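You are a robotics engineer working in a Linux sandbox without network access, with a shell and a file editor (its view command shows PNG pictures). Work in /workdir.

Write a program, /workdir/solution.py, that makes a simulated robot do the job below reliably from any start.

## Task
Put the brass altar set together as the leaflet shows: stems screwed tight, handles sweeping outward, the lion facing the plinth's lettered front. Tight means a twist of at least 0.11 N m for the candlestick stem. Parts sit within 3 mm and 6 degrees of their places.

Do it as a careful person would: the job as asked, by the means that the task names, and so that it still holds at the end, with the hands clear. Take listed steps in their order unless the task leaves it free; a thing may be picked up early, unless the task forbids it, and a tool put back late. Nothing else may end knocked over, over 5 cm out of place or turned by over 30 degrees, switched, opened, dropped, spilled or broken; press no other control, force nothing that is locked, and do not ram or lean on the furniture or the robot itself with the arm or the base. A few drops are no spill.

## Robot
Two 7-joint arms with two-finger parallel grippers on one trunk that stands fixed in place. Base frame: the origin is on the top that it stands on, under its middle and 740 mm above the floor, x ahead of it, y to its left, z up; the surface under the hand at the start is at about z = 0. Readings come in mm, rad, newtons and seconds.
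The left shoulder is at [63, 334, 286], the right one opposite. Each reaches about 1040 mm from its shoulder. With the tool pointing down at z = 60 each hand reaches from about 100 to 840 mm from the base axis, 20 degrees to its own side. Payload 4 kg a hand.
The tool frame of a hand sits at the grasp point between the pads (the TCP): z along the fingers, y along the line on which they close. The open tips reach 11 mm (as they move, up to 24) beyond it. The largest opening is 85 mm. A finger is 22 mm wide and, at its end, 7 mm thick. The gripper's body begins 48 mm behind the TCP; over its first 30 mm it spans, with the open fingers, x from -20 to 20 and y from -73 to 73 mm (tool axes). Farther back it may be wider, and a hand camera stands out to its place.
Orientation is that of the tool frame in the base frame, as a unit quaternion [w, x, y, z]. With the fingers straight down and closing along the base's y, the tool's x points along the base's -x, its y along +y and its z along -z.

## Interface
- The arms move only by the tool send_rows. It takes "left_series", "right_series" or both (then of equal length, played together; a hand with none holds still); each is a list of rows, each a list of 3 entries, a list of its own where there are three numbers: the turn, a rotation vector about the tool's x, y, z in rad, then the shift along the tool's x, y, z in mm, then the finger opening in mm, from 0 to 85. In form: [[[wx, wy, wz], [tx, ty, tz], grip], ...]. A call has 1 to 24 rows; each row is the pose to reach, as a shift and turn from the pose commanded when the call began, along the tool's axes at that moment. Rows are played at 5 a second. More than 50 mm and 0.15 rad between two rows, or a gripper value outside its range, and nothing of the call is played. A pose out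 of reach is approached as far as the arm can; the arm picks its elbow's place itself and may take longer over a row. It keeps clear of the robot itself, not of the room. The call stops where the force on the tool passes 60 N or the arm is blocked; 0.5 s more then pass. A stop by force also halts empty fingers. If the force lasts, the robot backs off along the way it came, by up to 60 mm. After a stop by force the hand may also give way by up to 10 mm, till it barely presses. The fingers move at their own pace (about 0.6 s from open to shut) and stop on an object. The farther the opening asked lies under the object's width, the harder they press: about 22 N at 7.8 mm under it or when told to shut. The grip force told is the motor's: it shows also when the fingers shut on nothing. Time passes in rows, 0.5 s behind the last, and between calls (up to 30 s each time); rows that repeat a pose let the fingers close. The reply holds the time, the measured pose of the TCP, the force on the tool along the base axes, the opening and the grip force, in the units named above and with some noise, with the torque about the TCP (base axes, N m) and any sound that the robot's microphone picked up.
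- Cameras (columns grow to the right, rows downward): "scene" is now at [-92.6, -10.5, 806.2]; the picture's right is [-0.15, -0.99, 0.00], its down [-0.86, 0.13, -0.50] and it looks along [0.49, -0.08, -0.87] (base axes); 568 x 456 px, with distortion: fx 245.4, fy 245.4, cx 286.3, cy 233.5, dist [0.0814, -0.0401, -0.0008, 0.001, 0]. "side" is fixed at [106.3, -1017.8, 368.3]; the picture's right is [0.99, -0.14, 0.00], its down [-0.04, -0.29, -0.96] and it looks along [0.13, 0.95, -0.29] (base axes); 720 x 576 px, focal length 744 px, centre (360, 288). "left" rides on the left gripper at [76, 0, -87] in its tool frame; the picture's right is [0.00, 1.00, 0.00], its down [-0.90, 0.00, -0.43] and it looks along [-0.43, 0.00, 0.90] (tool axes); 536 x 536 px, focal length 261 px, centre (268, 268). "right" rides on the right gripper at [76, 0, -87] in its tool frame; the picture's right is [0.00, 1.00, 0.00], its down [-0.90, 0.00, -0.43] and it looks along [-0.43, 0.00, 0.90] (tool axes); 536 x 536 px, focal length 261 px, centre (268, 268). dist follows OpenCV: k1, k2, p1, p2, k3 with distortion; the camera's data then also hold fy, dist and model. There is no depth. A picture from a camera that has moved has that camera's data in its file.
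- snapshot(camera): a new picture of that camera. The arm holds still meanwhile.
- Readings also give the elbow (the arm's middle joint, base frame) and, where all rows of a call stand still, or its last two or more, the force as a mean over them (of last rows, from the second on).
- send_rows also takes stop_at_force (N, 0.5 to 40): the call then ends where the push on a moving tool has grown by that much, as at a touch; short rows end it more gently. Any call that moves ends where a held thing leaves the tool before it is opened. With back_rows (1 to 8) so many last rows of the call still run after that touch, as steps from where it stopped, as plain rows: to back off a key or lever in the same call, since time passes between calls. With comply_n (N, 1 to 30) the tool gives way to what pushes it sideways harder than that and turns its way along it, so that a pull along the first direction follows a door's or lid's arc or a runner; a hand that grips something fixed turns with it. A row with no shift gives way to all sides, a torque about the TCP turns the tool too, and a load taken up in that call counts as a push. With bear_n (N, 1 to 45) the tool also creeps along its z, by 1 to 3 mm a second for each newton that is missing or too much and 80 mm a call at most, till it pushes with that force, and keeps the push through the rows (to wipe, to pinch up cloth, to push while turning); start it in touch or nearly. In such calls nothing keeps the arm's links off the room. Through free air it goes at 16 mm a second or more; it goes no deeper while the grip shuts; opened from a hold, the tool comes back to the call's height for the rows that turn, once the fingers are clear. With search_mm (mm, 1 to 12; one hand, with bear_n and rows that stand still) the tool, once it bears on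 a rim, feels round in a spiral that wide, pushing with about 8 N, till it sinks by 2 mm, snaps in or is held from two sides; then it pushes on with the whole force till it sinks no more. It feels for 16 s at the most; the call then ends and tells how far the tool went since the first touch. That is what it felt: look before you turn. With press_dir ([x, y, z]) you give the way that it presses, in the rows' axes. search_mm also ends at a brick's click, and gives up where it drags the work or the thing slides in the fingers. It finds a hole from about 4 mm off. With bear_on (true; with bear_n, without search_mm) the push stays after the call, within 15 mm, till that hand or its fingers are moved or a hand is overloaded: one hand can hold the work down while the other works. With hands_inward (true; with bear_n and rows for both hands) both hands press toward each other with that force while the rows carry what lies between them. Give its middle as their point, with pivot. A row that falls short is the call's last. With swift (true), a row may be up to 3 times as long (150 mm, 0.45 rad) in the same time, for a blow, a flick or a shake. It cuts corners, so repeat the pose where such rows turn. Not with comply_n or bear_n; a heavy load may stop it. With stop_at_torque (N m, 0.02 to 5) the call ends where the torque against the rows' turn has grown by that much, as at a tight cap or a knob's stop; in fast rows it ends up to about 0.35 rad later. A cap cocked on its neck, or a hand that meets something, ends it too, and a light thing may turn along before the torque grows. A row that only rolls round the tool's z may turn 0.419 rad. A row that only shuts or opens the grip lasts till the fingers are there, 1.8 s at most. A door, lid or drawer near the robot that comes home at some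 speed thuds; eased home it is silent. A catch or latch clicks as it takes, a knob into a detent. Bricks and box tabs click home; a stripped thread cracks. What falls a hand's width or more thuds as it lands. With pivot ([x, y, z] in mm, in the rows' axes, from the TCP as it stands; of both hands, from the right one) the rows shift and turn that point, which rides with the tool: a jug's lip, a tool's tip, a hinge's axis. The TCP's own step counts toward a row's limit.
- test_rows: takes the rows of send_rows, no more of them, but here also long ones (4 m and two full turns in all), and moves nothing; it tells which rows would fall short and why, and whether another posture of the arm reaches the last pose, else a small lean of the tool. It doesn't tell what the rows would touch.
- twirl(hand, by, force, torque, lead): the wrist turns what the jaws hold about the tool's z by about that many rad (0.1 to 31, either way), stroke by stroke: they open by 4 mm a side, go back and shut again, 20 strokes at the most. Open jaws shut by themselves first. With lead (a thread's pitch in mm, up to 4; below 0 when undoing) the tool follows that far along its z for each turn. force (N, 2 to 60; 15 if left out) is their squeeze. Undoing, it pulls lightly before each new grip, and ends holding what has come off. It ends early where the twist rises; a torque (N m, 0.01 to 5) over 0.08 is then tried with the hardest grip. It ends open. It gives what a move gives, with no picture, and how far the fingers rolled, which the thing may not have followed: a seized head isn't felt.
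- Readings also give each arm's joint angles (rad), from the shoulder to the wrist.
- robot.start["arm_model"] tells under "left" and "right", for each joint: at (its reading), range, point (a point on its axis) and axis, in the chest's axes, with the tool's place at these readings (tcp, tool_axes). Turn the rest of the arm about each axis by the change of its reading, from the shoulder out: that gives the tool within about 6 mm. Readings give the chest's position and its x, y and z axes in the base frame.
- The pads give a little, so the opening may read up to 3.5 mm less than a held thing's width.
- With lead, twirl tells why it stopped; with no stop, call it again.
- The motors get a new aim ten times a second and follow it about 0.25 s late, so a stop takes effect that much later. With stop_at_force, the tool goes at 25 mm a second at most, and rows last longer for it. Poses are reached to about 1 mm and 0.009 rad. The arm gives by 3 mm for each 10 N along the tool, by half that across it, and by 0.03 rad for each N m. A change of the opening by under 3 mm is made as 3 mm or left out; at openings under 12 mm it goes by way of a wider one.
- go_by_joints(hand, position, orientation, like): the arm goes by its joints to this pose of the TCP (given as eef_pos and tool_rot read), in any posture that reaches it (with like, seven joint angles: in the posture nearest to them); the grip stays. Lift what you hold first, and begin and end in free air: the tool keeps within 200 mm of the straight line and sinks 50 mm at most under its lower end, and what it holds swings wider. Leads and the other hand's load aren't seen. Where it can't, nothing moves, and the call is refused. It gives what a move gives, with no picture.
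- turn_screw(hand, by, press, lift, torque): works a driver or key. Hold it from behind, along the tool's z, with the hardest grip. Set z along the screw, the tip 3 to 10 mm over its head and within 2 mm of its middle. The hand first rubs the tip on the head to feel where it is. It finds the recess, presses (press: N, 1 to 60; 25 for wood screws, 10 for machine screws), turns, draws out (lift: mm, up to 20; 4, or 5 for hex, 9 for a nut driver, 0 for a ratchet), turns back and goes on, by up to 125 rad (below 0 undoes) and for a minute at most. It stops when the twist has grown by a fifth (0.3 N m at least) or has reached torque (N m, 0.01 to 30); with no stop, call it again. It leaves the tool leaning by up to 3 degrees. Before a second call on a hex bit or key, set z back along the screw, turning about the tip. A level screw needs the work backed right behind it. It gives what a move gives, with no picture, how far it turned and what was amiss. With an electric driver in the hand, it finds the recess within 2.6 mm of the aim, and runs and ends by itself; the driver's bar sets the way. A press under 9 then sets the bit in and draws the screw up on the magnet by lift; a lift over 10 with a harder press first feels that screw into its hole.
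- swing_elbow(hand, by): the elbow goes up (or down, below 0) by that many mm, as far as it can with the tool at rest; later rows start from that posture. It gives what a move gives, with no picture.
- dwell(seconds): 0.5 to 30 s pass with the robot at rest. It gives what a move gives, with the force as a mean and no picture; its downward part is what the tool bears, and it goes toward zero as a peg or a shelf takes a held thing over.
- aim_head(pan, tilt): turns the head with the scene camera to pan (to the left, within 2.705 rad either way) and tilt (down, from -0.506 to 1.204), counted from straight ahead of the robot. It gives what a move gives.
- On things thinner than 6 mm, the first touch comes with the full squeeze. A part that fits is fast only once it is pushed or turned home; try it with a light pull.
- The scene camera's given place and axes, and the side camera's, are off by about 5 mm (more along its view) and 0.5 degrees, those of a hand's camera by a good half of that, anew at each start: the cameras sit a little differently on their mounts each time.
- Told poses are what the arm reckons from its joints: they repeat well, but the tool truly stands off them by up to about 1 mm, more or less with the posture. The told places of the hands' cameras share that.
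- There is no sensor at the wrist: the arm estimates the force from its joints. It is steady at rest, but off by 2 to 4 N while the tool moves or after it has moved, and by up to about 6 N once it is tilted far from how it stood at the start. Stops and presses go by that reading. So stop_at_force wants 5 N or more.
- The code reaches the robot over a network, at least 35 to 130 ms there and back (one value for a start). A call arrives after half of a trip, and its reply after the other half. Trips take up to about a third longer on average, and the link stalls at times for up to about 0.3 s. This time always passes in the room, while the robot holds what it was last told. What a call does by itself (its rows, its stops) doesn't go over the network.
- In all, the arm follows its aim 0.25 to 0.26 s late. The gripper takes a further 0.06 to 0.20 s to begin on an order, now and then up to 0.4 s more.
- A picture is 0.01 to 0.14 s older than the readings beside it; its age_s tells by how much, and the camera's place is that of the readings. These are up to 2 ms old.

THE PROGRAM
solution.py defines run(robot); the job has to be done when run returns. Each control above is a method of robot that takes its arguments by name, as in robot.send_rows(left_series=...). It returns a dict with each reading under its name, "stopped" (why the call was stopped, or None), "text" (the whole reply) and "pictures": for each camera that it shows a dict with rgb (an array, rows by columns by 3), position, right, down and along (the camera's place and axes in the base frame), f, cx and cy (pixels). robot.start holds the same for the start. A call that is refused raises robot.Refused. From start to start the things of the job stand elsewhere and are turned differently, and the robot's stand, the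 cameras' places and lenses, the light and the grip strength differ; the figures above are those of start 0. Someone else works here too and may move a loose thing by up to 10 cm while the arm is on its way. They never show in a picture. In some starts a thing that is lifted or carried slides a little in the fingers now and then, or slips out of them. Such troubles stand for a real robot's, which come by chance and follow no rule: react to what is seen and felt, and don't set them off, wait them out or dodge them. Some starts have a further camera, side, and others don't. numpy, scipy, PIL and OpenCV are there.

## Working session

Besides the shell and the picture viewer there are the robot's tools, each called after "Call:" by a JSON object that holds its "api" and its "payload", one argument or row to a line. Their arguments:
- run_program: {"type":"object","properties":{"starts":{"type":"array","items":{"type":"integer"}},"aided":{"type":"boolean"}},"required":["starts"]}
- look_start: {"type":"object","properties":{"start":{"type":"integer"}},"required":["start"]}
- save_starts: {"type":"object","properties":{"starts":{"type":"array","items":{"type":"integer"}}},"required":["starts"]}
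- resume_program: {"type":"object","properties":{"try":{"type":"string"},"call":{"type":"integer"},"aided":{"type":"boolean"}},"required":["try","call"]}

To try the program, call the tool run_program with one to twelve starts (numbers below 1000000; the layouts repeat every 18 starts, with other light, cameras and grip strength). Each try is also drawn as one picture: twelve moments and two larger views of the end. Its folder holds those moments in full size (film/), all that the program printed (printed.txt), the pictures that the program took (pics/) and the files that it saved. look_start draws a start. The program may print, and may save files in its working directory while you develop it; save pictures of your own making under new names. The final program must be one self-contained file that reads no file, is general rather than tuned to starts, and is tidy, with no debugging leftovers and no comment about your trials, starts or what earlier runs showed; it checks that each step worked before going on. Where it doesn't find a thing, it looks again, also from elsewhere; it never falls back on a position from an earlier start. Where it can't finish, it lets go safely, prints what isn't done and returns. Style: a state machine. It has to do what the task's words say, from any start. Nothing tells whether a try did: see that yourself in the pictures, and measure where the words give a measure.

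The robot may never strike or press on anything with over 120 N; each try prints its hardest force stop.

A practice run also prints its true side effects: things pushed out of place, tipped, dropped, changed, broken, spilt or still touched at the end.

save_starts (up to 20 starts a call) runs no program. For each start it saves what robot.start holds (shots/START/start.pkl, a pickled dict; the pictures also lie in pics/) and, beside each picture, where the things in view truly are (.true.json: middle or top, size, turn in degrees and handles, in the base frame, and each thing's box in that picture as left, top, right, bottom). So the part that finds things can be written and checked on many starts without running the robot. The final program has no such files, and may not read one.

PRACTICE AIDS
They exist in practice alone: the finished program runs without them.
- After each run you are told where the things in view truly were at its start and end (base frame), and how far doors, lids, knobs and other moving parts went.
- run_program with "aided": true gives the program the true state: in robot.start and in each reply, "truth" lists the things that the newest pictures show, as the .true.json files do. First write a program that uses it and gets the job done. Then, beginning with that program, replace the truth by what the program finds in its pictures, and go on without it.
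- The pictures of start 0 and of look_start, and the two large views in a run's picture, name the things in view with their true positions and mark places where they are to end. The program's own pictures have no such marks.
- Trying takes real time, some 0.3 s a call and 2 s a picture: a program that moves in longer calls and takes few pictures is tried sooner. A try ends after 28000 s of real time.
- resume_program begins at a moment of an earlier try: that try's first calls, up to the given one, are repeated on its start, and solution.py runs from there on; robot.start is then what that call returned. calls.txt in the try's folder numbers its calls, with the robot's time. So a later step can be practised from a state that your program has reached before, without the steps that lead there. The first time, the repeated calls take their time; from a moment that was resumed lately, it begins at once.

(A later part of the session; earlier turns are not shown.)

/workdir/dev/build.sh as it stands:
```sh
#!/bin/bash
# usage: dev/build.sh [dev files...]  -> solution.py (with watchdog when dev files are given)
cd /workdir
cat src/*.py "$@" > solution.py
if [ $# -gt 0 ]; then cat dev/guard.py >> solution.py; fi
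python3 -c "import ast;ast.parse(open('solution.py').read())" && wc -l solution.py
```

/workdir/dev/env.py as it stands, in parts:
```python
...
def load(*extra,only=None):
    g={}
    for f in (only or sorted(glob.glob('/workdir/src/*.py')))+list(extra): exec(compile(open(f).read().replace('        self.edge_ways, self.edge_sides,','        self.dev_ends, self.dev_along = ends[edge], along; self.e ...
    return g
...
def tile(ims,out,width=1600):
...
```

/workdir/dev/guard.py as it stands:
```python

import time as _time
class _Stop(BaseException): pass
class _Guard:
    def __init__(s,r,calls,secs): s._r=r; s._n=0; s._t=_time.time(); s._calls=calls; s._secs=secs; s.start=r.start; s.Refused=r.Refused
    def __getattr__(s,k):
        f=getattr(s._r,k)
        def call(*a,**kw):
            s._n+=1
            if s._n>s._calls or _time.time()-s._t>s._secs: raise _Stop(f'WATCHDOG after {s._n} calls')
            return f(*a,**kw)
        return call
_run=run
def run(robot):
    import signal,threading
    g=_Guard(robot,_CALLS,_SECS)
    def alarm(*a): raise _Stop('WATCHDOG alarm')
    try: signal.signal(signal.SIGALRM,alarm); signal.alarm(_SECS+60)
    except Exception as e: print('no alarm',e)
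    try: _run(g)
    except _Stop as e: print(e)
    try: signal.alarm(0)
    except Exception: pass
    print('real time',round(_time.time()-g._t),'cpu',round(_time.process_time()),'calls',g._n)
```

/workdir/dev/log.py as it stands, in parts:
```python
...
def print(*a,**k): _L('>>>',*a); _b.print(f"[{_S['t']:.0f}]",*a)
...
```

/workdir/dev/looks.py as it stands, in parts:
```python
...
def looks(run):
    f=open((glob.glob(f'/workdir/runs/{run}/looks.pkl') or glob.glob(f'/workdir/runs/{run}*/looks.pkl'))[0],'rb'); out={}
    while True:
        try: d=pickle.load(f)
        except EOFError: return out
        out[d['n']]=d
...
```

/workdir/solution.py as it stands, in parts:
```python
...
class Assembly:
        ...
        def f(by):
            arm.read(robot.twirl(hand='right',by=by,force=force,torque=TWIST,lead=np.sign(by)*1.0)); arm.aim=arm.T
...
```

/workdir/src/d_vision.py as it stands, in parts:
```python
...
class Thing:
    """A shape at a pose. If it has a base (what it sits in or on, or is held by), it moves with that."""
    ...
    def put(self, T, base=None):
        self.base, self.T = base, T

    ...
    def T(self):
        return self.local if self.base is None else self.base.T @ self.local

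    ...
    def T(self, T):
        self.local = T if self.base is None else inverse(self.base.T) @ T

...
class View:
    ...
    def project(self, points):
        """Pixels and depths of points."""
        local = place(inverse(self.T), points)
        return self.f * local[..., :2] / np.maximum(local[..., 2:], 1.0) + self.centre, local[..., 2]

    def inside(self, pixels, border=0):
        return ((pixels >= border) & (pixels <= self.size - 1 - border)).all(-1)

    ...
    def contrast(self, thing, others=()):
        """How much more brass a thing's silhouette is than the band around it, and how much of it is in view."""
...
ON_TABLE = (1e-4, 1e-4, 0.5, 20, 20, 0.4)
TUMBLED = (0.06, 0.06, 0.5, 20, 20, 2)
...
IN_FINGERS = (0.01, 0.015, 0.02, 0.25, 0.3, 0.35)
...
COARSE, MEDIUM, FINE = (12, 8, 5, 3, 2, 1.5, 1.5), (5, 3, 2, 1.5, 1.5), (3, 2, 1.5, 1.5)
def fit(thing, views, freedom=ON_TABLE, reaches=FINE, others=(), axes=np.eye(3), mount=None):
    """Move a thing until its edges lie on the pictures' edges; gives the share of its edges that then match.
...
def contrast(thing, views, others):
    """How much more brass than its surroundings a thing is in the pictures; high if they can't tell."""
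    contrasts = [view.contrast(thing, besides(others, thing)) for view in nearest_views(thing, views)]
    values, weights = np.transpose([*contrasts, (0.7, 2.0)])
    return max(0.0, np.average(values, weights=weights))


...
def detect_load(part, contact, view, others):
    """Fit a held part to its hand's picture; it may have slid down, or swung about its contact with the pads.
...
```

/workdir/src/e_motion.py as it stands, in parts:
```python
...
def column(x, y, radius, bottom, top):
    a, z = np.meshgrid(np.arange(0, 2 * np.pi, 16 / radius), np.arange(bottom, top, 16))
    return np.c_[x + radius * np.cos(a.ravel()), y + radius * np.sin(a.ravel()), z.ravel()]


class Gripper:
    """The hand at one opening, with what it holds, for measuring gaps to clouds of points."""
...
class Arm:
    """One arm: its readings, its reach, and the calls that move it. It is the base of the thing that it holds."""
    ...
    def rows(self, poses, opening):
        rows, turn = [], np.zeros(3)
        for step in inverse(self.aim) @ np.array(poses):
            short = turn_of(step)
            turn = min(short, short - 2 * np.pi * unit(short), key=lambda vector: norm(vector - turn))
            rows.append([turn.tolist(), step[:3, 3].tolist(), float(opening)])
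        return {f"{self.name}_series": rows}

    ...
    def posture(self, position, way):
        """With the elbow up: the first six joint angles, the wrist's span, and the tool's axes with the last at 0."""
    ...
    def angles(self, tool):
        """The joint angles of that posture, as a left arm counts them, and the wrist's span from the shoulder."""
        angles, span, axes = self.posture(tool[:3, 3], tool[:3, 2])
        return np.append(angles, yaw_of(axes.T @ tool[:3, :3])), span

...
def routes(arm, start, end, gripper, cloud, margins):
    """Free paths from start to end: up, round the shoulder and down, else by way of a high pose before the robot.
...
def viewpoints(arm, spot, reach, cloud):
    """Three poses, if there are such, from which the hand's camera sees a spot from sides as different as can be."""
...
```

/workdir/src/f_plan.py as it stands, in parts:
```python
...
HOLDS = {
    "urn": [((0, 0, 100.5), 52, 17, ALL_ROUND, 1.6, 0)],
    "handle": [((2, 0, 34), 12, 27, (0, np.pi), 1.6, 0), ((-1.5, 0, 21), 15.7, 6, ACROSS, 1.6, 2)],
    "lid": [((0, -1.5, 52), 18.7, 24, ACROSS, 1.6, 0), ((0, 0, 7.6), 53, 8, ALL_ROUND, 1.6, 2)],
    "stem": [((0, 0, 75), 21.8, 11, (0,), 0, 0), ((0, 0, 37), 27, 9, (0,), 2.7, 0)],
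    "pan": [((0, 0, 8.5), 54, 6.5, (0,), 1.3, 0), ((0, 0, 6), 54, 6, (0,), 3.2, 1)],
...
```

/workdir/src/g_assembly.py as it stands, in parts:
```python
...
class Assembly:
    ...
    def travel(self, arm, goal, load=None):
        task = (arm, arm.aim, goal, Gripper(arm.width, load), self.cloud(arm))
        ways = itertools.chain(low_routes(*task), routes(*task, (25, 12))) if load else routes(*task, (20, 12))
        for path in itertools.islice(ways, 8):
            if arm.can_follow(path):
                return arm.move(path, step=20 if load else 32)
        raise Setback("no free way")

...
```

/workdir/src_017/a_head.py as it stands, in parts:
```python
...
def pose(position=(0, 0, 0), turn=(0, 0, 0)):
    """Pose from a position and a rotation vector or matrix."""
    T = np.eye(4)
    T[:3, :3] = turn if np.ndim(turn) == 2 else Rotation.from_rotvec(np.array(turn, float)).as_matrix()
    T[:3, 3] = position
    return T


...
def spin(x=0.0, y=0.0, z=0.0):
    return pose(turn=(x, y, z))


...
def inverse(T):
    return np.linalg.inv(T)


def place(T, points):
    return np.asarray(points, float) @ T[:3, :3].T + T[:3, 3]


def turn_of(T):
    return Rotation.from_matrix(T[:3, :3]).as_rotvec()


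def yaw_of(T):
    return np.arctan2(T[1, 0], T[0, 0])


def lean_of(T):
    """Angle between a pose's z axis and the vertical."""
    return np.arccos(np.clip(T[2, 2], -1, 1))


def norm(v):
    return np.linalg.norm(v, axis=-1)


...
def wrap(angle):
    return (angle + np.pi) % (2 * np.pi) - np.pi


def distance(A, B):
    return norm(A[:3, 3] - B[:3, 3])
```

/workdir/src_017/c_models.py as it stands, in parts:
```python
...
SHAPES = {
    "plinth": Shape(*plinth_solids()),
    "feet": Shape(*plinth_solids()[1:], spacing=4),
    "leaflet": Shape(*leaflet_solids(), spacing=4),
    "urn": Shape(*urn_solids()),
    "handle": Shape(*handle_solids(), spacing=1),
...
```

```bash
cd /workdir && cat > dev/probe.py <<'E'
_CALLS,_SECS=100,600
def run(robot):
    np.set_printoptions(suppress=True,precision=2,linewidth=200)
    print([k for k in robot.start])
    r=robot.dwell(seconds=0.5); robot.start.update({k:v for k,v in r.items()})
    arm=Arm(robot,'left'); print(arm.T[:3,3],arm.joints*arm.signs,arm.angles(arm.T),arm.elbow,r['right_eef_pos'],r['right_elbow'])
    cl=column(0,0,60,0,800)
    for g in viewpoints(arm,np.array([360,61,45.]),150,cl)+[pose((393,4,180),arm.posture(np.array([393,4,180.]),np.array([-0.22,0.38,-0.9]))[2])@spin(z=0.2)]:
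        p=next(routes(arm,arm.T,g,Gripper(40),cl,(20,)))
        t=robot.test_rows(**arm.rows(p[:24],40))
        print(g[:3,3],g[:3,2],arm.angles(g)[0],len(p),t['text'][:500])
E
bash dev/build.sh dev/probe.py
```

```text
1832 solution.py
```

Call:
{"api": "resume_program", "payload": {
  "try": "018_start30",
  "call": 238,
  "aided": true
}}

```text
start 30: the program ran to its end; ended at 558 s after 5 calls; force stops 0; side effects: none; picture: runs/024_start30/film.png
truly, at the start (base frame, mm): altar plinth middle [354.0, -198.0, 31.0], turned -90.0 degrees; brass urn middle [373.0, -464.0, 51.0], turned -72.0 degrees; urn handle middle [212.0, -535.0, 45.0], turned -71.0 degrees; urn handle middle [233.0, -596.0, 45.0], turned -71.0 degrees; lion lid middle [262.0, -400.0, 32.0], turned 172.0 degrees; drip pan middle [206.0, -241.0, 7.0], turned 92.0 degrees; candle socket middle [108.0, 44.0, 16.0], turned 80.0 degrees; drip pan middle [459.0, -113.0, 7.0], turned -18.0 degrees; candle socket middle [239.0, -65.0, 16.0], turned 8.0 degrees; candlestick stem middle [371.0, 57.0, 14.0], turned 36.0 degrees; candlestick stem middle [300.0, -596.0, 45.0], turned -93.0 degrees; gift box leaflet middle [551.0, -580.0, 133.0], turned 90.0 degrees; handle stand middle [223.0, -566.0, 10.0], turned -71.0 degrees; altar set leaflet middle [568.0, 177.0, 133.0], turned -92.0 degrees; red gift box lid flap middle [530.0, -200.0, 2.0], turned to -0.0 degrees (shut 90.0, open 0.0); red gift box right lid wing middle [595.0, -106.0, 2.0], turned to 0.0 degrees (shut 90.0, open 0.0)
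truly, at the end (base frame, mm): altar plinth middle [353.0, -198.0, 31.0], turned -89.0 degrees; brass urn middle [352.0, -198.0, 65.0], turned -89.0 degrees; urn handle middle [353.0, -254.0, 117.0], turned -89.0 degrees; urn handle middle [352.0, -142.0, 117.0], turned 90.0 degrees; lion lid middle [352.0, -198.0, 140.0], turned -90.0 degrees; drip pan middle [206.0, -241.0, 7.0], turned 92.0 degrees; candle socket middle [108.0, 44.0, 16.0], turned 80.0 degrees; drip pan middle [459.0, -113.0, 7.0], turned -18.0 degrees; candle socket middle [239.0, -65.0, 16.0], turned 8.0 degrees; candlestick stem middle [360.0, 61.0, 45.0], turned 90.0 degrees; candlestick stem middle [352.0, -88.0, 97.0], turned -73.0 degrees; altar set leaflet middle [568.0, 177.0, 133.0], turned -92.0 degrees; red gift box right lid wing middle [595.0, -106.0, 2.0], turned to 0.0 degrees (shut 90.0, open 0.0); red gift box lid flap middle [530.0, -200.0, 2.0], turned to -0.0 degrees (shut 90.0, open 0.0); red gift box right back ear middle [670.0, -93.0, 2.0], turned to 0.0 degrees (shut 90.0, open 0.0); baked mooncake middle [750.0, 35.0, 16.0], turned 90.0 degrees
truly, parts that move: red gift box lid flap turns from 90 (shut) to 0 (open) degrees: -0 at the start, -0 to -0 on the way, -0 at the end; red gift box right lid wing turns from 90 (shut) to 0 (open) degrees: 0 at the start, 0 to 0 on the way, 0 at the end; red gift box lid turns from 90 (shut) to 0 (open) degrees: -0 at the start, -0 to -0 on the way, -0 at the end; red gift box left lid wing turns from 90 (shut) to 0 (open) degrees: 0 at the start, 0 to 0 on the way, 0 at the end; red gift box back wall turns from 90 (shut) to 0 (open) degrees: -0 at the start, -0 to -0 on the way, -0 at the end; red gift box left back ear turns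 from 90 (shut) to 0 (open) degrees: 0 at the start, 0 to 0 on the way, 0 at the end; red gift box right back ear turns from 90 (shut) to 0 (open) degrees: 0 at the start, 0 to 0 on the way, 0 at the end
['stopped', 'text', 'time', 'left_eef_pos', 'left_tool_rot', 'left_force', 'left_torque', 'left_gripper_width', 'left_grip_force', 'left_joint angles', 'left_elbow', 'right_eef_pos', 'right_tool_rot', 'right_force', 'right_torque', 'right_gripper_width', 'right_grip_force', 'right_joint angles', 'right_elbow', 'chest position', 'chest axes', 'head pan, tilt', 'taken', 'truth', 'pictures', 'arm_model']
[391.8 117.3 180.1] [-0.08  0.47 -0.44  1.86  2.84 -0.96  1.95] (array([ 0.24,  0.43,  0.  ,  1.87, -0.51,  1.03, -0.99]), np.float64(444.51592887100304)) [247.9 351.1 662. ] [130.1, -699.7, 399.8] [69.0, -392.0, 702.0]
[392.62 117.5  180.07] [-0.22 -0.38 -0.9 ] [ 0.24  0.43  0.    1.87 -0.5   1.04 -0.98] 3 every row is in reach
[392.62   4.5  180.07] [-0.22  0.38 -0.9 ] [0.84 0.81 0.   1.14 0.09 1.63 0.2 ] 9 left hand would fall short: row 7, 8, 9 (row 7: joint 5, 7 at its end (1 is at the shoulder); short by 21.0 mm and 0.279 rad; another posture of the arm reaches the last pose)
[294.76  61.   180.07] [ 0.43  0.   -0.9 ] [1.21 0.2  0.   2.24 0.72 0.67 1.36] 14 left hand would fall short: row 7, 8, 9, 10, 11, 12, 13, 14 (row 7: joint 5, 7 at its end (1 is at the shoulder); short by 6.0 mm and 0.279 rad; another posture of the arm reaches the last pose)
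[393.   4. 180.] [-0.22  0.38 -0.9 ] [0.84 0.81 0.   1.14 0.09 1.64 0.2 ] 9 left hand would fall short: row 7, 8, 9 (row 7: joint 5, 7 at its end (1 is at the shoulder); short by 21.0 mm and 0.279 rad; another posture of the arm reaches the last pose)
real time 2 cpu 1 calls 5
```

```bash
cd /workdir
grep -v "stop:\|== \(carry\|release\|choose\|identify\|examine\)" runs/018_start24/log.txt | sed -n 62,125p | cut -c1-175 | grep -v views; python3 -m dev.looks 018_start24 63 64 65 66 -p 60 -b 400
```

```text
   #51 locate plinth 0.78 moved [0.25 0.12 0.12] [-0.  0.  0.] | true[-0.5  0.9  0.8] yaw 6.0 (6) tilt 0 (0)
== approach t=333 call=179 cpu=27 handle left lean 0.01 cost 2.3 at [ 262. -117.    6.] tilt 89 -> table
   #52 locate handle 0.79 moved [ 0.12 -0.03 -0.22] [ 0.1 -0.3 -0. ] | true[-0.7 -0.7  0.8] yaw 74.0 (73) tilt 90 (89)
   #53 locate handle 0.80 moved [-0.07  0.03 -0.15] [-0.5  0.1  0.1] | true[-0.6 -0.7  1.1] yaw 74.0 (73) tilt 90 (89)
   #54 locate handle 0.80 moved [-0.02  0.04  0.12] [-0.7  0.6  0. ] | true[-0.5 -0.7  0.9] yaw 74.0 (73) tilt 90 (89)
== grasp t=360 call=191 cpu=27
   #55 load 0.77 w 16.9 moved [-0.06  0.31  0.06] [-0.2 -0.1 -0.7] | true[-0.2  0.1  1.5] yaw 73.0 (73) tilt 90 (89)
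== set_down t=371 call=197 cpu=27
   #56 load 0.78 w 16.9 moved [-0.03  0.05  0.03] [-0.1 -0.  -0. ] | true[ 0.1 -0.9  1.2] yaw -150.0 (-150) tilt 90 (89)
   #59 locate plinth 0.70 moved [-0.53  1.5   0.08] [-0.  -0.   0.4] | true[ 0.  -0.6  0.8] yaw 6.0 (6) tilt 0 (0)
== approach t=396 call=212 cpu=29 handle left lean 0.02 cost 2.3 at [-12. 623.   5.] tilt 90 -> table
   #60 locate handle -0.04 moved [-4.51 -0.79 -0.25] [ 0.3  0.3 -4.6] | true[ 258.1 -807.2    0.7] yaw -150.0 (26) tilt 90 (90)
>>> approach: the handle is not where it was
== recover t=415 call=220 cpu=29
== approach t=434 call=231 cpu=29 handle left lean 0.02 cost 2.3 at [ 240. -181.    5.] tilt 89 -> table
   #64 locate handle 0.77 moved [-0.02  0.04 -0.14] [-0.1  0.1 -0. ] | true[ 0.6 -0.6  1.5] yaw -150.0 (-150) tilt 90 (88)
   #65 locate handle 0.81 moved [-0.01 -0.2   0.39] [-0.  -0.8  0. ] | true[ 0.6 -0.4  1. ] yaw -150.0 (-150) tilt 90 (88)
   #66 locate handle 0.80 moved [-0.08 -0.17  0.02] [-0.3  1.  -0.1] | true[ 0.8 -0.2  0.9] yaw -150.0 (-150) tilt 90 (88)
== grasp t=456 call=243 cpu=30
   #67 load 0.74 w 16.9 moved [-0.51 -0.15  0.32] [ 0.4 -0.1  0.1] | true[ 0.5 -0.3  1. ] yaw -150.0 (-150) tilt 90 (88)
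== set_down t=462 call=248 cpu=30
   #68 load 0.75 w 16.9 moved [-0.1  -0.03  0.09] [0.2 0.1 0.1] | true[-0.1 -0.5  0.9] yaw -150.0 (-150) tilt 91 (89)
   #71 locate plinth 0.67 moved [ 0.13 -0.11  0.01] [-0. -0. -0.] | true[-0.1 -0.5  0.8] yaw 6.0 (6) tilt 0 (0)
== approach t=486 call=263 cpu=32 handle left lean 0.02 cost 2.8 at [ 241. -180.    5.] tilt 89 -> table
   #72 locate handle 0.79 moved [-0.02  0.07 -0.18] [-0.1  0.3 -0.1] | true[ 0.2 -0.9  1.6] yaw -150.0 (-150) tilt 90 (89)
   #73 locate handle 0.78 moved [-0.3  -0.42  0.39] [-0.7  0.5  0.2] | true[ 0.4 -0.5  1. ] yaw -150.0 (-150) tilt 90 (88)
   #74 locate handle 0.78 moved [0.12 0.07 0.26] [ 0.5 -1.4  0.1] | true[ 0.2 -0.5  0.8] yaw -150.0 (-150) tilt 90 (88)
== grasp t=508 call=275 cpu=32
   #75 load 0.81 w 16.9 moved [-0.22 -0.34  0.08] [ 0.4 -0.1 -0.3] | true[0.5 0.1 0.6] yaw -150.0 (-150) tilt 90 (88)
== set_down t=514 call=280 cpu=32
   #76 load 0.77 w 16.9 moved [-0.07 -0.09  0.08] [0.3 0.1 0. ] | true[ 0.3 -0.6  1.3] yaw -150.0 (-150) tilt 90 (89)
   #79 locate plinth 0.67 moved [-0.18  0.11 -0.24] [ 0. -0. -0.] | true[ 0.1 -0.6  1. ] yaw 6.0 (6) tilt 0 (0)
== approach t=539 call=296 cpu=34 handle left lean 0.03 cost 2.8 at [ 240. -180.    5.] tilt 89 -> table
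   #80 locate handle 0.77 moved [ 0.    0.03 -0.09] [-0.1  0.2 -0.1] | true[ 0.6 -0.6  1.7] yaw -150.0 (-150) tilt 90 (88)
   #81 locate handle 0.79 moved [-0.12 -0.29  0.53] [-0.4  1.  -0. ] | true[ 0.7 -0.3  1.1] yaw -150.0 (-150) tilt 90 (88)
   #82 locate handle 0.80 moved [ 0.13 -0.06  0.4 ] [ 0.1 -1.4  0.1] | true[ 0.5 -0.3  0.5] yaw -150.0 (-150) tilt 90 (88)
== grasp t=561 call=308 cpu=34
   #83 load 0.76 w 16.9 moved [-0.58 -0.19  0.1 ] [ 0.1 -0.   0.4] | true[-0.   0.   0.7] yaw -149.0 (-150) tilt 90 (88)
== set_down t=566 call=313 cpu=34
   #84 load 0.82 w 16.9 moved [-0.27  0.27 -0.02] [ 0.8  0.8 -0. ] | true[0.3 0.  1. ] yaw -149.0 (-150) tilt 91 (90)
   #87 locate plinth 0.69 moved [ 0.15 -0.    0.22] [-0.  -0.   0.1] | true[-0.1 -0.6  0.8] yaw 6.0 (6) tilt 0 (0)
== approach t=592 call=329 cpu=36 handle left lean 0.03 cost 2.8 at [ 240. -180.    5.] tilt 89 -> table
   #88 locate handle 0.77 moved [-0.08  0.01 -0.19] [-0.2  0.2  0.1] | true[-0.2 -0.5  1.7] yaw -150.0 (-150) tilt 90 (88)
   #89 locate handle 0.80 moved [ 0.02 -0.16  0.33] [ 0.6 -0.6 -0.3] | true[-0.1 -0.3  1.6] yaw -150.0 (-150) tilt 90 (88)
   #90 locate handle 0.75 moved [-0.18 -0.36  0.44] [-0.7 -0.   0.2] | true[-0.  -0.   0.8] yaw -150.0 (-150) tilt 90 (87)
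== grasp t=614 call=341 cpu=36
>>> grasp: the left hand was stopped: stopped in row 5 (left hand): the held thing left the tool; the commanded pose is now the measured one
== recover t=617 call=343 cpu=36
   #93 locate plinth 0.71 moved [-0.08 -0.05 -0.08] [ 0. -0. -0.] | true[ 0.  -0.5  0.8] yaw 6.0 (6) tilt 0 (0)
== approach t=640 call=356 cpu=38 handle left lean 0.00 cost 2.3 at [ 238. -181.    5.] tilt 89 -> table
   #94 locate handle 0.84 moved [ 0.18 -0.21 -0.87] [-0.6  0.4 -0.1] | true[-0.6  0.2  2.9] yaw -140.0 (-140) tilt 90 (92)
   #95 locate handle 0.82 moved [-0.01 -0.18  0.07] [-1.   1.8  0. ] | true[-0.5  0.4  2.7] yaw -140.0 (-140) tilt 90 (92)
   #96 locate handle 0.79 moved [-0.21  0.27  0.53] [-0.5 -0.9  0.1] | true[-0.4  0.1  1.8] yaw -140.0 (-140) tilt 90 (91)
== grasp t=662 call=368 cpu=38
   #97 load 0.74 w 16.9 moved [-0.31 -0.2  -0.03] [-0.4 -0.4  1.1] | true[-0.7  0.6  2.8] yaw -139.0 (-139) tilt 90 (90)
== set_down t=675 call=374 cpu=39
   #98 load 0.74 w 16.9 moved [-0.07  0.13  0.26] [-0.1 -0.1  0. ] | true[ 0.4 -1.   2.8] yaw 30.0 (30) tilt 89 (89)
```

View /workdir/v/a.png

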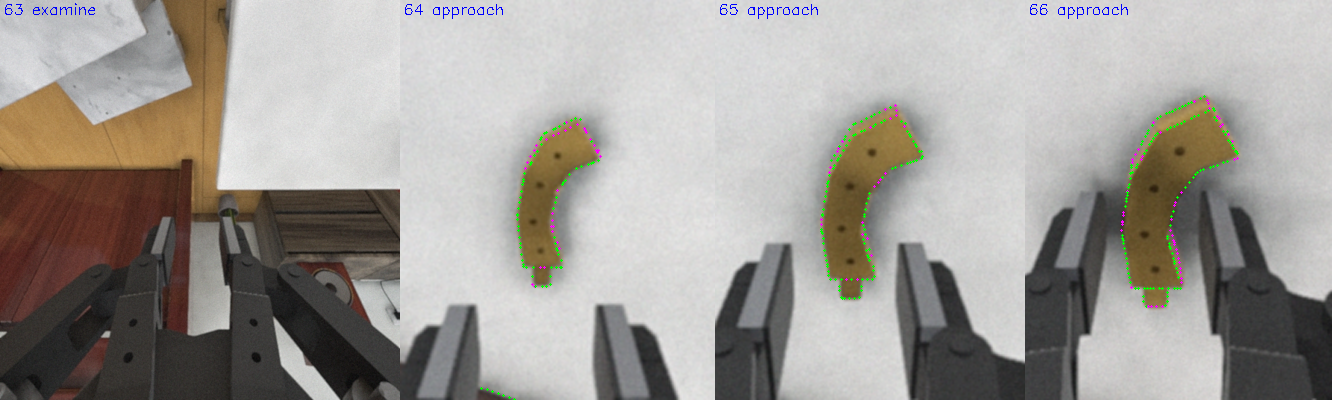

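```bash
cd /workdir && cat > dev/tmp.py <<'E'
from dev.looks import *
L=looks('018_start24'); ims=[]
for n in (66,74,83):
    v,th,part=mk(L[n]); fit(part,[v],TUMBLED,FINE)
    sg=np.sign(part.T[2,1]); S=8
    X,Z=np.meshgrid(np.arange(-25,35,1/S),np.arange(70,-18,-1/S))
    P=place(part.T,np.stack([X,X*0+5.8*sg,Z],-1)); px=v.project(P)[0].astype('f4')
    im=cv2.remap(np.clip(v.colour[...,::-1]*260,0,255).astype('u1'),px,None,cv2.INTER_CUBIC)
    for x in range(-20,35,10): cv2.line(im,((x+25)*S,0),((x+25)*S,12),(255,0,0)); cv2.putText(im,str(x),((x+25)*S,24),0,0.4,(255,0,0))
    for z in range(-10,70,10): cv2.line(im,(0,(70-z)*S),(12,(70-z)*S),(255,0,0)); cv2.putText(im,str(z),(14,(70-z)*S),0,0.4,(255,0,0))
    for a,b,c,d in [(8.7, 0, -7.6, 0), (3.9, 20.3, -9.8, 22.4), (6.4, 33.9, -6.4, 41.1), (12.5, 42.8, 0.8, 53.9),(23.5, 46.8, 14.9, 60.7)]:
        for x,z in ((a,b),(c,d)): cv2.circle(im,(int((x+25)*S),int((70-z)*S)),2,(0,0,255),-1)
    ims.append(im)
tile(ims,'v/a.png')
E
python3 -m dev.tmp; python3 - <<'E'
import json,glob
for t in json.load(open('/workdir/shots/3/pics/'+[f.split('/')[-1] for f in glob.glob('/workdir/shots/3/pics/*scene*.true.json')][0]))['things']:
    if 'handle' in t['name']: print(t)
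E
```

```text
{'name': 'urn handle', 'centre': [199.0, -373.0, 45.0], 'size': [34.0, 12.0, 72.0], 'yaw': -84.0, 'tilt': 0, 'foot_top_z': [9.0, 81.0], 'box': [400, 229, 418, 243]}
{'name': 'urn handle', 'centre': [206.0, -438.0, 45.0], 'size': [34.0, 12.0, 72.0], 'yaw': -84.0, 'tilt': 0, 'foot_top_z': [9.0, 81.0], 'box': [421, 225, 441, 239]}
```

View /workdir/v/a.png

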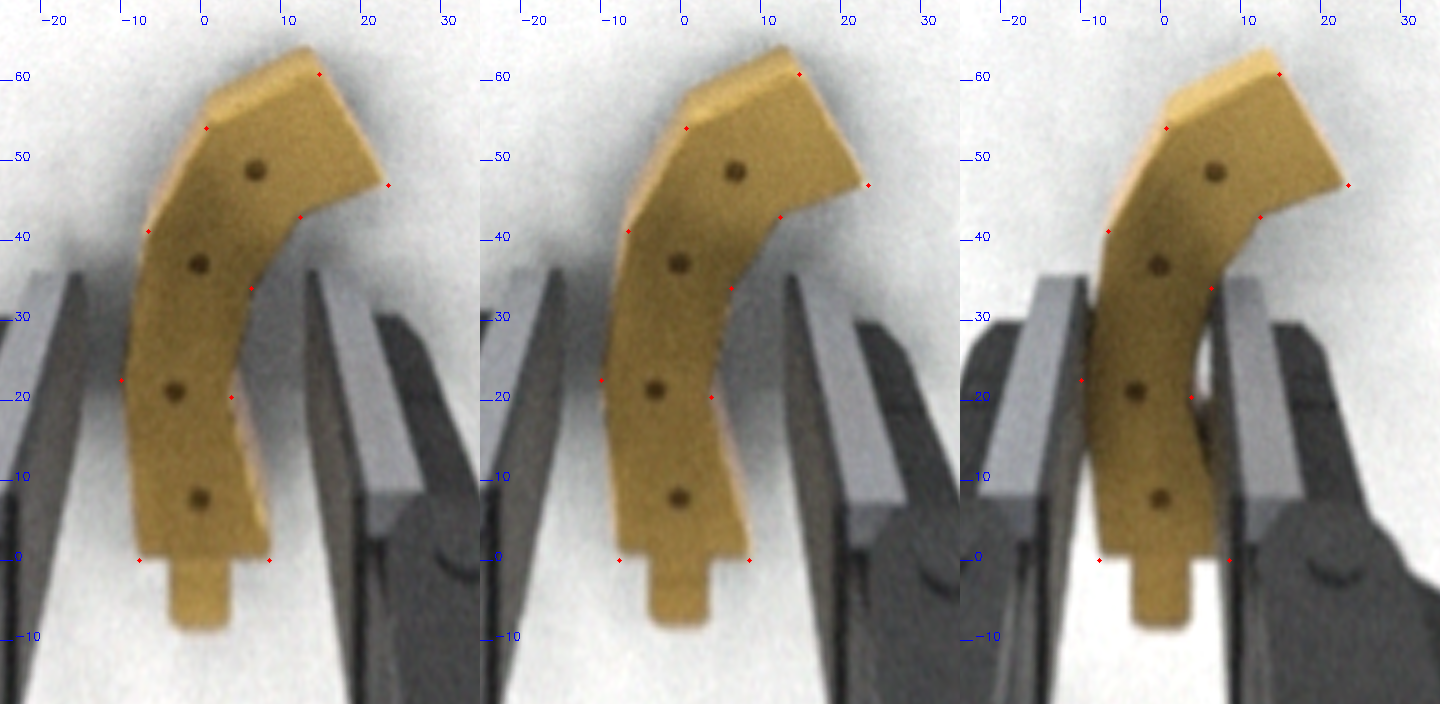

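```bash
cd /workdir && cat > dev/tmp.py <<'E'
from dev.looks import *
ims=[]
for run,ns in (('018_start18',(3,6,8,11,13)),('018_start24',(3,8,12)),('018_start29',(3,8,12))):
    L=looks(run); t=[t for n in (3,6,7,8) for t in L[n]['truth'] if t['name']=='altar plinth'][0]
    T=mk(L[15])[1][0].T
    if abs(wrap(yaw_of(T)-np.radians(t['yaw'])))>1: T=T@spin(z=np.pi)
    for n in ns:
        v=mk(L[n],mk(L[max(k for k in range(1,15) if L[k]['arm']==L[n]['arm'])])[0].mount)[0]; S=2.6
        X,Y=np.meshgrid(np.arange(-75,75,1/S),np.arange(75,-75,-1/S))
        px=v.project(place(T,np.stack([X,Y,X*0+22],-1)))[0].astype('f4')
        im=cv2.remap(np.clip(v.colour[...,::-1]*260,0,255).astype('u1'),px,None,cv2.INTER_CUBIC); cv2.putText(im,run[4:]+' %d'%n,(3,14),0,0.5,(255,255,0)); ims.append(im)
tile(ims,'v/a.png')
E
python3 -m dev.tmp
```

```text
(no output)
```

View /workdir/v/a.png

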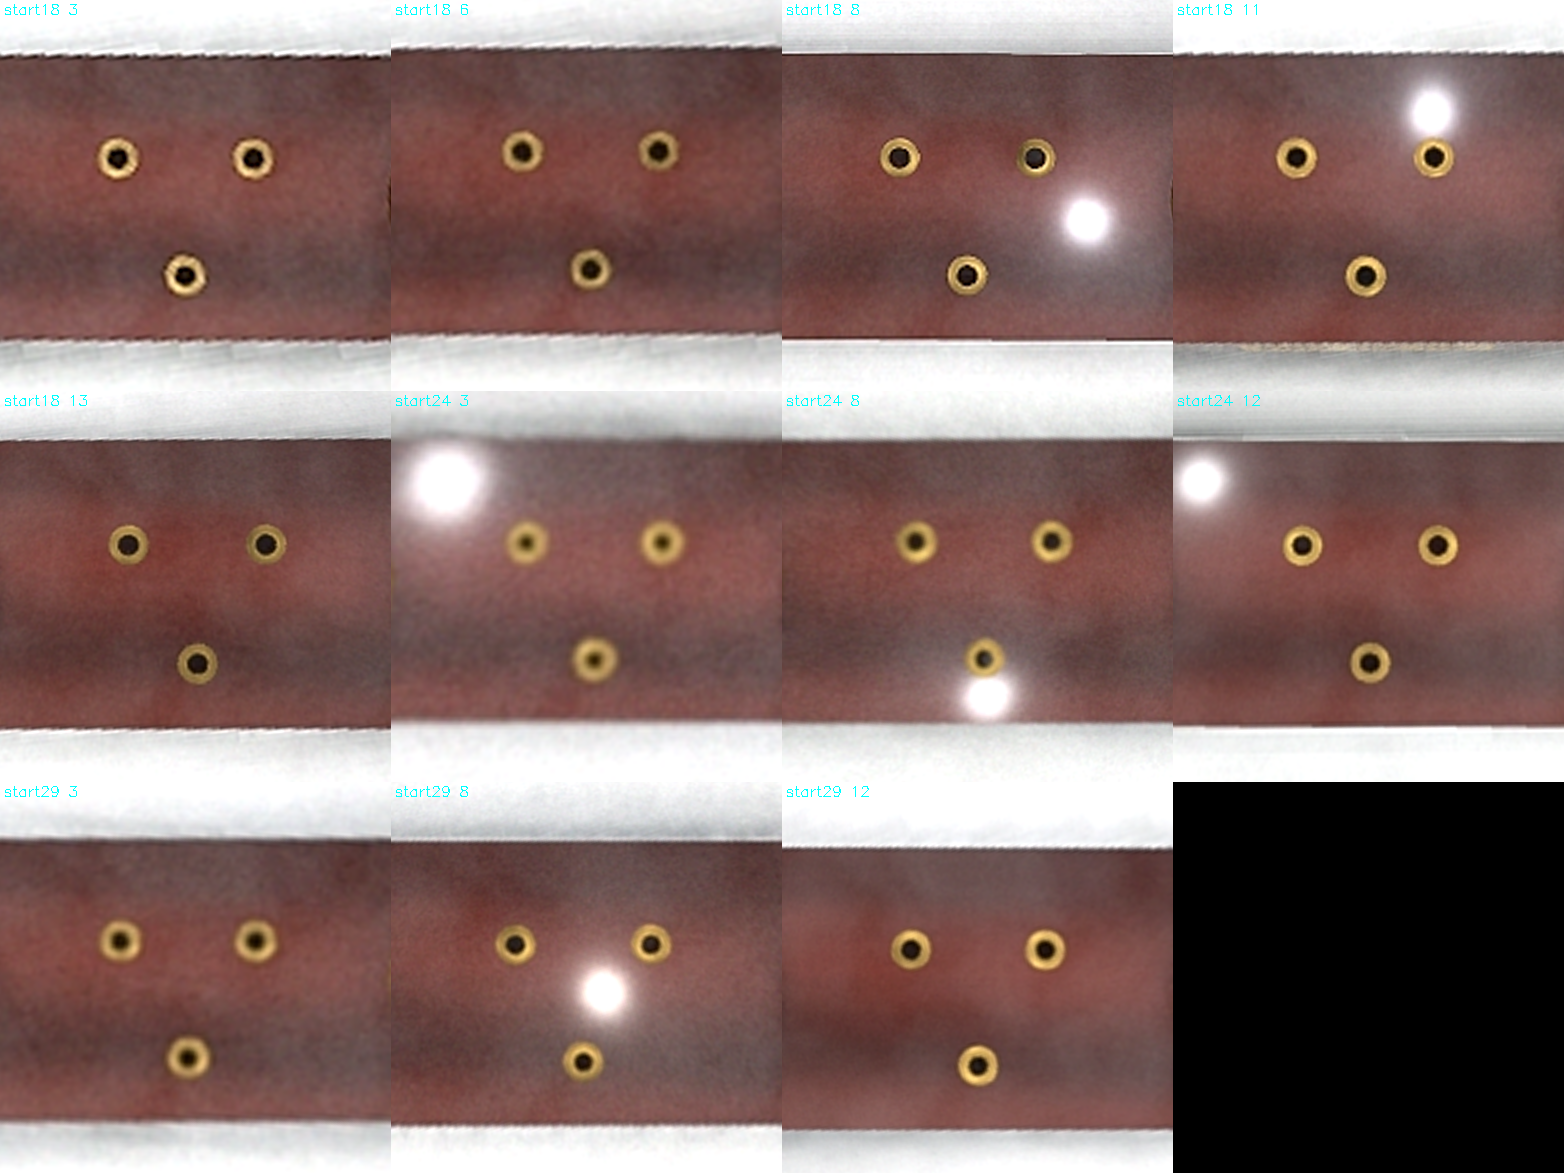

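```bash
cd /workdir && cat > dev/tmp.py <<'E'
from dev.looks import *
ims=[]
for run in ('018_start24','018_start29','018_start22','018_start34'):
    L=looks(run); got=0
    T0=None
    for n in sorted(L):
        v,th,part=mk(L[n]); st=[t for t in th if t.kind=='stand']
        if not st: continue
        st=st[0]; hs=[t for t in th if t.kind=='handle' and t.base is st]
        if T0 is None and hs: T0=hs[0].T
        if len(hs)==2 or got>=3 or T0 is None: continue
        px,dep=v.project(st.middle)
        if not v.inside(px,60) or dep>260 or v.screened[int(px[1]),int(px[0])]: continue
        T=st.T if abs(wrap(yaw_of(st.T)-yaw_of(T0)))<1 else st.T@spin(z=np.pi)
        s=Thing('stand',T); sh=fit(s,[v],ON_TABLE,COARSE,[t for t in th if t.kind=='handle']); T=s.T
        S=3.6; X,Y=np.meshgrid(np.arange(-70,70,1/S),np.arange(32,-32,-1/S))
        px=v.project(place(T,np.stack([X,Y,X*0+20],-1)))[0].astype('f4')
        im=cv2.remap(np.clip(v.colour[...,::-1]*230,0,255).astype('u1'),px,None,cv2.INTER_CUBIC); cv2.putText(im,run[4:]+' %d %.2f'%(n,sh),(3,14),0,0.5,(255,0,0))
        for x in (-40,25):
            for a in (-4.5,4.5):
                for b in (-4.5,4.5): cv2.circle(im,(int((x+a+70)*S),int((32-b)*S)),1,(0,0,255),-1)
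        ims.append(im); got+=1
tile(ims,'v/a.png')
E
python3 -m dev.tmp
```

```text
(no output)
```

View /workdir/v/a.png

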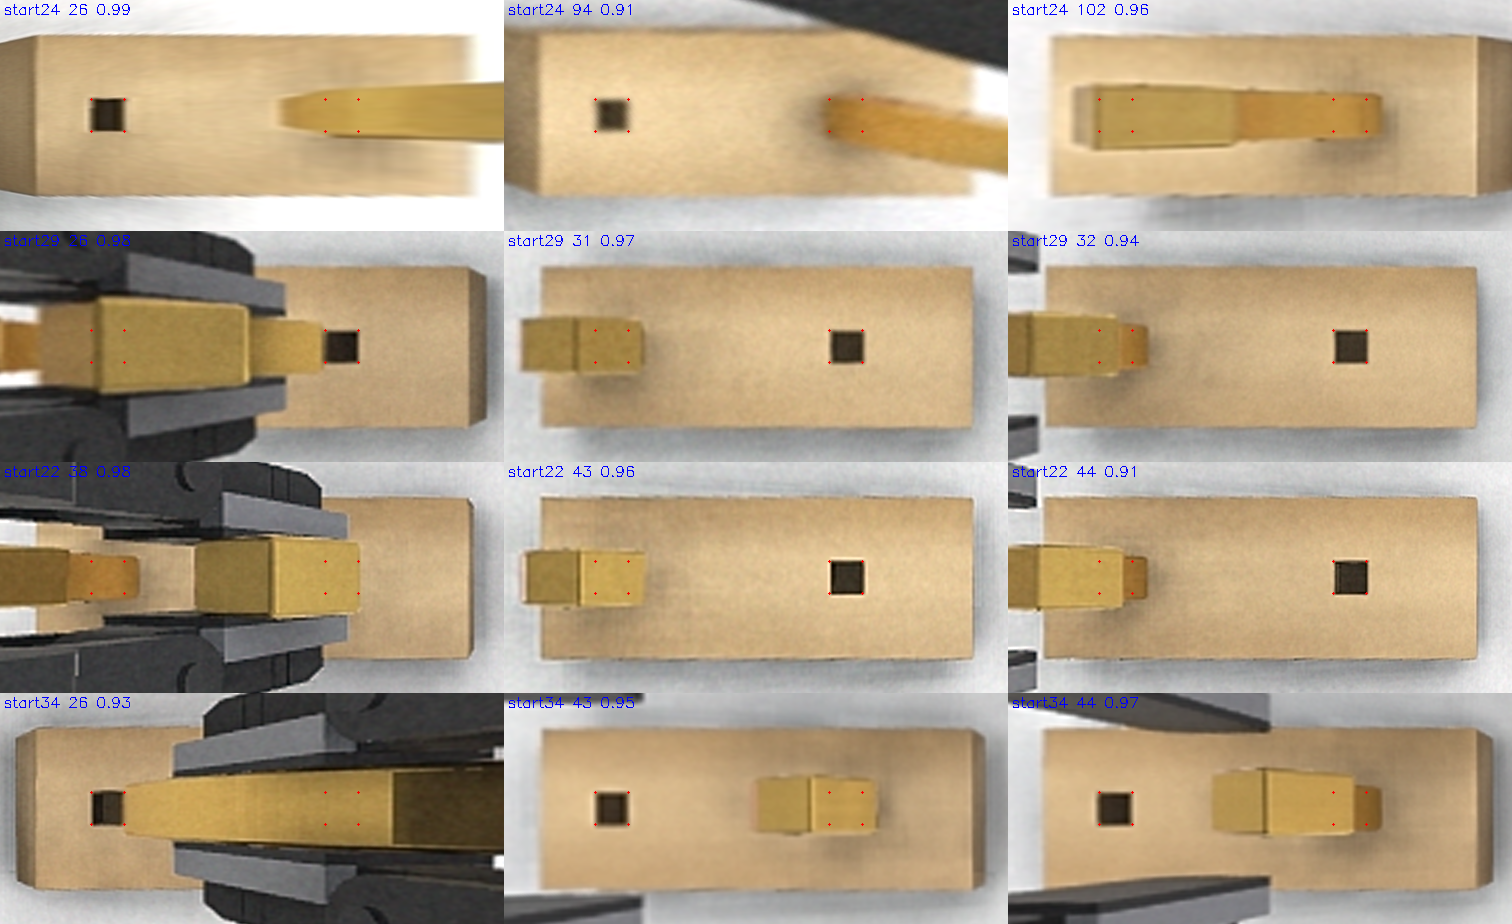

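```bash
cd /workdir && cat > dev/t_loads.py <<'E'
from dev.looks import *
# gather all load looks with truth into one small file
out=[]
for f in sorted(sum((glob.glob(f'runs/{r}_start*/looks.pkl') for r in sys.argv[1:]),[])):
    run=f.split('/')[1]; L=looks(run)
    for n,d in L.items():
        if d['load'] is None: continue
        k=d['part'][0]; T=d['tool']@d['load']; m=place(T,SHAPES[k].middle)
        c=[t for t in d['truth'] if NAMES.get(t['name'])==k]
        t=min(c,key=lambda t:norm(m-t['centre'])) if c else None
        out.append((run,n,d,t))
pickle.dump(out,open('v/loads_%s.pkl'%sys.argv[1],'wb')); print(len(out))
E
python3 -m dev.t_loads 018 016; cat > dev/tmp.py <<'E'
from dev.looks import *
D=pickle.load(open('v/loads_018.pkl','rb')); good=collections.defaultdict(list)
for run,n,d,t in D:
    v,th,part=mk(d); k=part.kind; tool=Thing('pan',d['tool']); part.put(part.T,tool); T0=part.T
    e0=norm(part.middle-t['centre']) if t else -1
    g=Thing(k,T0); s0=fit(g,[v],IN_FINGERS,FINE,th,d['tool'][:3,:3]); c0=contrast(g,[v],th)
    pts=[np.array(h[0]) for h in HOLDS[k]]; contact=min(pts,key=lambda p:abs(place(d['load'],p)[0])+abs(place(d['load'],p)[1]))
    s=detect_load(part,contact,v,th); e1=norm(part.middle-t['centre']) if t else -1
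    if 0<=e0<2.6 and e1<2.6 and s0>0.5: good[k].append(s0)
    else: print(run[2:].replace('_start',':'),n,d['state'][:5],k,'w',d['width'],'prior err %.1f share %.2f c %.2f -> %.2f moved %.1f %.0fdeg err %.1f'%(e0,s0,c0,s,distance(T0,part.T),np.degrees(norm(turn_of(inverse(T0)@part.T))),e1),'tilt',t and t['tilt'],round(np.degrees(lean_of(part.T))))
for k in good: print(k,len(good[k]),np.percentile(good[k],[0,5,20,50]).round(2))
E
python3 -m dev.tmp
```

```text
821
6:15 19 align urn w 50.0 prior err 5.2 share 0.32 c 0.92 -> 0.83 moved 3.6 0deg err 1.6 tilt 0 0
6:15 27 align handle w 12.0 prior err 2.5 share 0.13 c 0.97 -> 0.83 moved 1.3 2deg err 1.4 tilt 1 2
6:15 40 align handle w 12.0 prior err 2.4 share 0.83 c 0.70 -> 0.83 moved 0.2 0deg err 2.6 tilt 1 0
6:15 48 align lid w 16.8 prior err 1.7 share 0.70 c 0.64 -> 0.73 moved 1.6 1deg err 3.1 tilt 1 0
6:9 26 grasp handle w 12.1 prior err 1.9 share 0.61 c 0.70 -> 0.82 moved 1.4 2deg err 2.7 tilt 0 2
6:9 36 align handle w 12.1 prior err 1.7 share 0.49 c 0.85 -> 0.75 moved 1.3 1deg err 0.7 tilt 1 0
8:18 138 align urn w 50.1 prior err 3.0 share 0.83 c 0.95 -> 0.83 moved 0.1 0deg err 3.0 tilt 0 0
8:18 140 inser urn w 50.1 prior err 2.6 share 0.81 c 0.93 -> 0.81 moved 0.1 0deg err 2.6 tilt 0 0
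8:18 360 align urn w 50.1 prior err 2.8 share 0.85 c 0.93 -> 0.85 moved 0.1 0deg err 2.8 tilt 0 0
8:24 41 grasp handle w 11.9 prior err 2.8 share 0.64 c 0.91 -> 0.64 moved 0.3 1deg err 2.6 tilt 3 4
8:24 43 align handle w 11.9 prior err 2.2 share 0.70 c 0.97 -> 0.77 moved 10.5 18deg err 5.3 tilt 3 18
8:24 97 grasp handle w 16.9 prior err 3.1 share 0.74 c 0.97 -> 0.74 moved 0.4 1deg err 2.9 tilt 90 90
8:24 98 set_d handle w 16.9 prior err 3.2 share 0.74 c 0.97 -> 0.74 moved 0.3 0deg err 3.0 tilt 89 89
8:25 35 align handle w 12.1 prior err 32.8 share 0.28 c 0.70 -> 0.68 moved 13.7 2deg err 23.2 tilt 17 2
8:25 36 align handle w 12.1 prior err 23.5 share 0.67 c 0.70 -> 0.67 moved 0.0 0deg err 23.5 tilt 18 0
8:25 37 align handle w 12.1 prior err 23.6 share 0.62 c 0.70 -> 0.62 moved 0.0 0deg err 23.6 tilt 18 0
8:25 38 align handle w 12.1 prior err 23.5 share 0.68 c 0.70 -> 0.68 moved 0.0 0deg err 23.5 tilt 18 0
8:25 39 align handle w 12.1 prior err 23.7 share 0.61 c 0.70 -> 0.61 moved 0.0 0deg err 23.7 tilt 18 0
8:25 40 align handle w 12.1 prior err 23.0 share 0.71 c 0.70 -> 0.70 moved 0.0 0deg err 23.0 tilt 18 0
8:25 41 put_b handle w 12.1 prior err 23.5 share 0.58 c 0.69 -> 0.58 moved 0.0 0deg err 23.5 tilt 18 0
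8:26 30 grasp urn w 50.0 prior err 24.1 share 0.35 c 0.03 -> 0.57 moved 43.3 25deg err 2.8 tilt 76 84
8:26 31 set_d urn w 50.0 prior err 10.5 share 0.32 c 0.42 -> 0.45 moved 13.5 8deg err 4.0 tilt 19 8
8:26 32 set_d urn w 50.0 prior err 3.2 share 0.48 c 0.65 -> 0.46 moved 0.1 0deg err 3.3 tilt 10 0
8:26 33 set_d urn w 50.0 prior err 2.3 share 0.45 c 0.65 -> 0.43 moved 0.4 0deg err 2.6 tilt 9 0
8:26 76 grasp lid w 16.6 prior err 1.6 share 0.58 c 0.96 -> 0.71 moved 1.4 1deg err 2.8 tilt 0 1
8:26 77 align lid w 16.6 prior err 3.0 share 0.68 c 0.96 -> 0.68 moved 0.7 1deg err 3.2 tilt 1 1
8:26 78 align lid w 16.6 prior err 3.0 share 0.74 c 0.93 -> 0.74 moved 0.4 0deg err 3.2 tilt 0 0
8:26 192 set_d handle w 16.6 prior err 2.8 share 0.86 c 0.96 -> 0.86 moved 0.0 0deg err 2.7 tilt 90 89
8:26 207 grasp handle w 16.6 prior err 18.4 share 0.20 c 0.32 -> 0.39 moved 10.9 1deg err 8.7 tilt 94 89
8:26 246 grasp handle w 16.6 prior err 2.8 share 0.79 c 0.96 -> 0.79 moved 0.4 1deg err 2.8 tilt 90 92
8:26 254 grasp handle w 16.6 prior err 3.3 share 0.68 c 0.96 -> 0.77 moved 1.0 2deg err 2.9 tilt 90 91
8:26 262 grasp handle w 16.6 prior err 2.6 share 0.81 c 0.96 -> 0.81 moved 0.2 0deg err 2.6 tilt 90 92
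8:28 120 put_b socket w 0.0 prior err 72.4 share 0.04 c 0.15 -> 0.02 moved 0.0 0deg err 72.4 tilt 84 85
8:28 127 grasp socket w 22.9 prior err 2.8 share 0.85 c 0.93 -> 0.85 moved 0.3 0deg err 2.7 tilt 84 85
8:30 92 inser pan w 51.9 prior err 5.1 share 0.22 c 0.68 -> 0.87 moved 5.0 1deg err 0.9 tilt 1 1
8:30 106 grasp socket w 20.4 prior err 46.4 share 0.17 c 0.03 -> 0.05 moved 0.1 0deg err 46.4 tilt 61 0
8:30 114 set_d socket w 22.4 prior err 4.0 share 0.31 c 0.92 -> 0.77 moved 2.3 1deg err 1.9 tilt 2 1
8:34 26 grasp handle w 12.1 prior err 1.3 share 0.72 c 0.70 -> 0.83 moved 19.9 2deg err 18.4 tilt 0 2
8:34 27 align handle w 12.1 prior err 19.3 share 0.84 c 0.08 -> 0.66 moved 20.3 35deg err 23.1 tilt 2 35
8:34 28 align handle w 12.1 prior err 23.1 share 0.51 c 0.23 -> 0.48 moved 17.8 31deg err 20.7 tilt 33 31
8:34 29 align handle w 12.1 prior err 19.9 share 0.67 c 0.07 -> 0.63 moved 20.2 35deg err 21.8 tilt 3 34
8:34 30 align handle w 12.1 prior err 21.9 share 0.51 c 0.34 -> 0.63 moved 22.1 38deg err 18.9 tilt 37 38
8:34 31 align handle w 12.1 prior err 19.3 share 0.85 c 0.07 -> 0.68 moved 22.0 38deg err 22.2 tilt 1 37
8:34 32 align handle w 12.1 prior err 21.9 share 0.51 c 0.36 -> 0.64 moved 21.6 37deg err 19.2 tilt 37 37
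8:34 33 put_b handle w 12.1 prior err 19.6 share 0.58 c 0.08 -> 0.63 moved 26.7 44deg err 21.0 tilt 1 44
8:34 34 set_d handle w 12.1 prior err 21.3 share 0.41 c 0.49 -> 0.71 moved 29.3 51deg err 17.7 tilt 1 7
8:34 99 grasp handle w 16.7 prior err 2.6 share 0.77 c 0.95 -> 0.77 moved 0.4 1deg err 2.5 tilt 90 89
8:34 107 grasp handle w 16.7 prior err 2.8 share 0.82 c 0.96 -> 0.82 moved 0.3 0deg err 2.9 tilt 90 92
8:34 108 set_d handle w 16.7 prior err 2.7 share 0.78 c 0.96 -> 0.78 moved 0.1 0deg err 2.7 tilt 88 91
8:34 143 set_d handle w 16.7 prior err 2.7 share 0.82 c 0.96 -> 0.82 moved 0.0 0deg err 2.7 tilt 88 89
8:34 158 grasp handle w 16.7 prior err 2.8 share 0.82 c 0.97 -> 0.82 moved 0.3 0deg err 2.5 tilt 90 92
8:34 159 set_d handle w 16.7 prior err 2.9 share 0.80 c 0.96 -> 0.80 moved 0.1 0deg err 2.9 tilt 88 89
8:34 175 set_d handle w 16.7 prior err 2.7 share 0.79 c 0.97 -> 0.79 moved 0.0 0deg err 2.7 tilt 88 90
urn 340 [0.73 0.78 0.82 0.84]
handle 157 [0.5  0.61 0.7  0.77]
lid 30 [0.67 0.68 0.7  0.72]
stem 103 [0.7  0.73 0.78 0.82]
pan 66 [0.69 0.71 0.78 0.82]
socket 72 [0.58 0.65 0.71 0.77]
```

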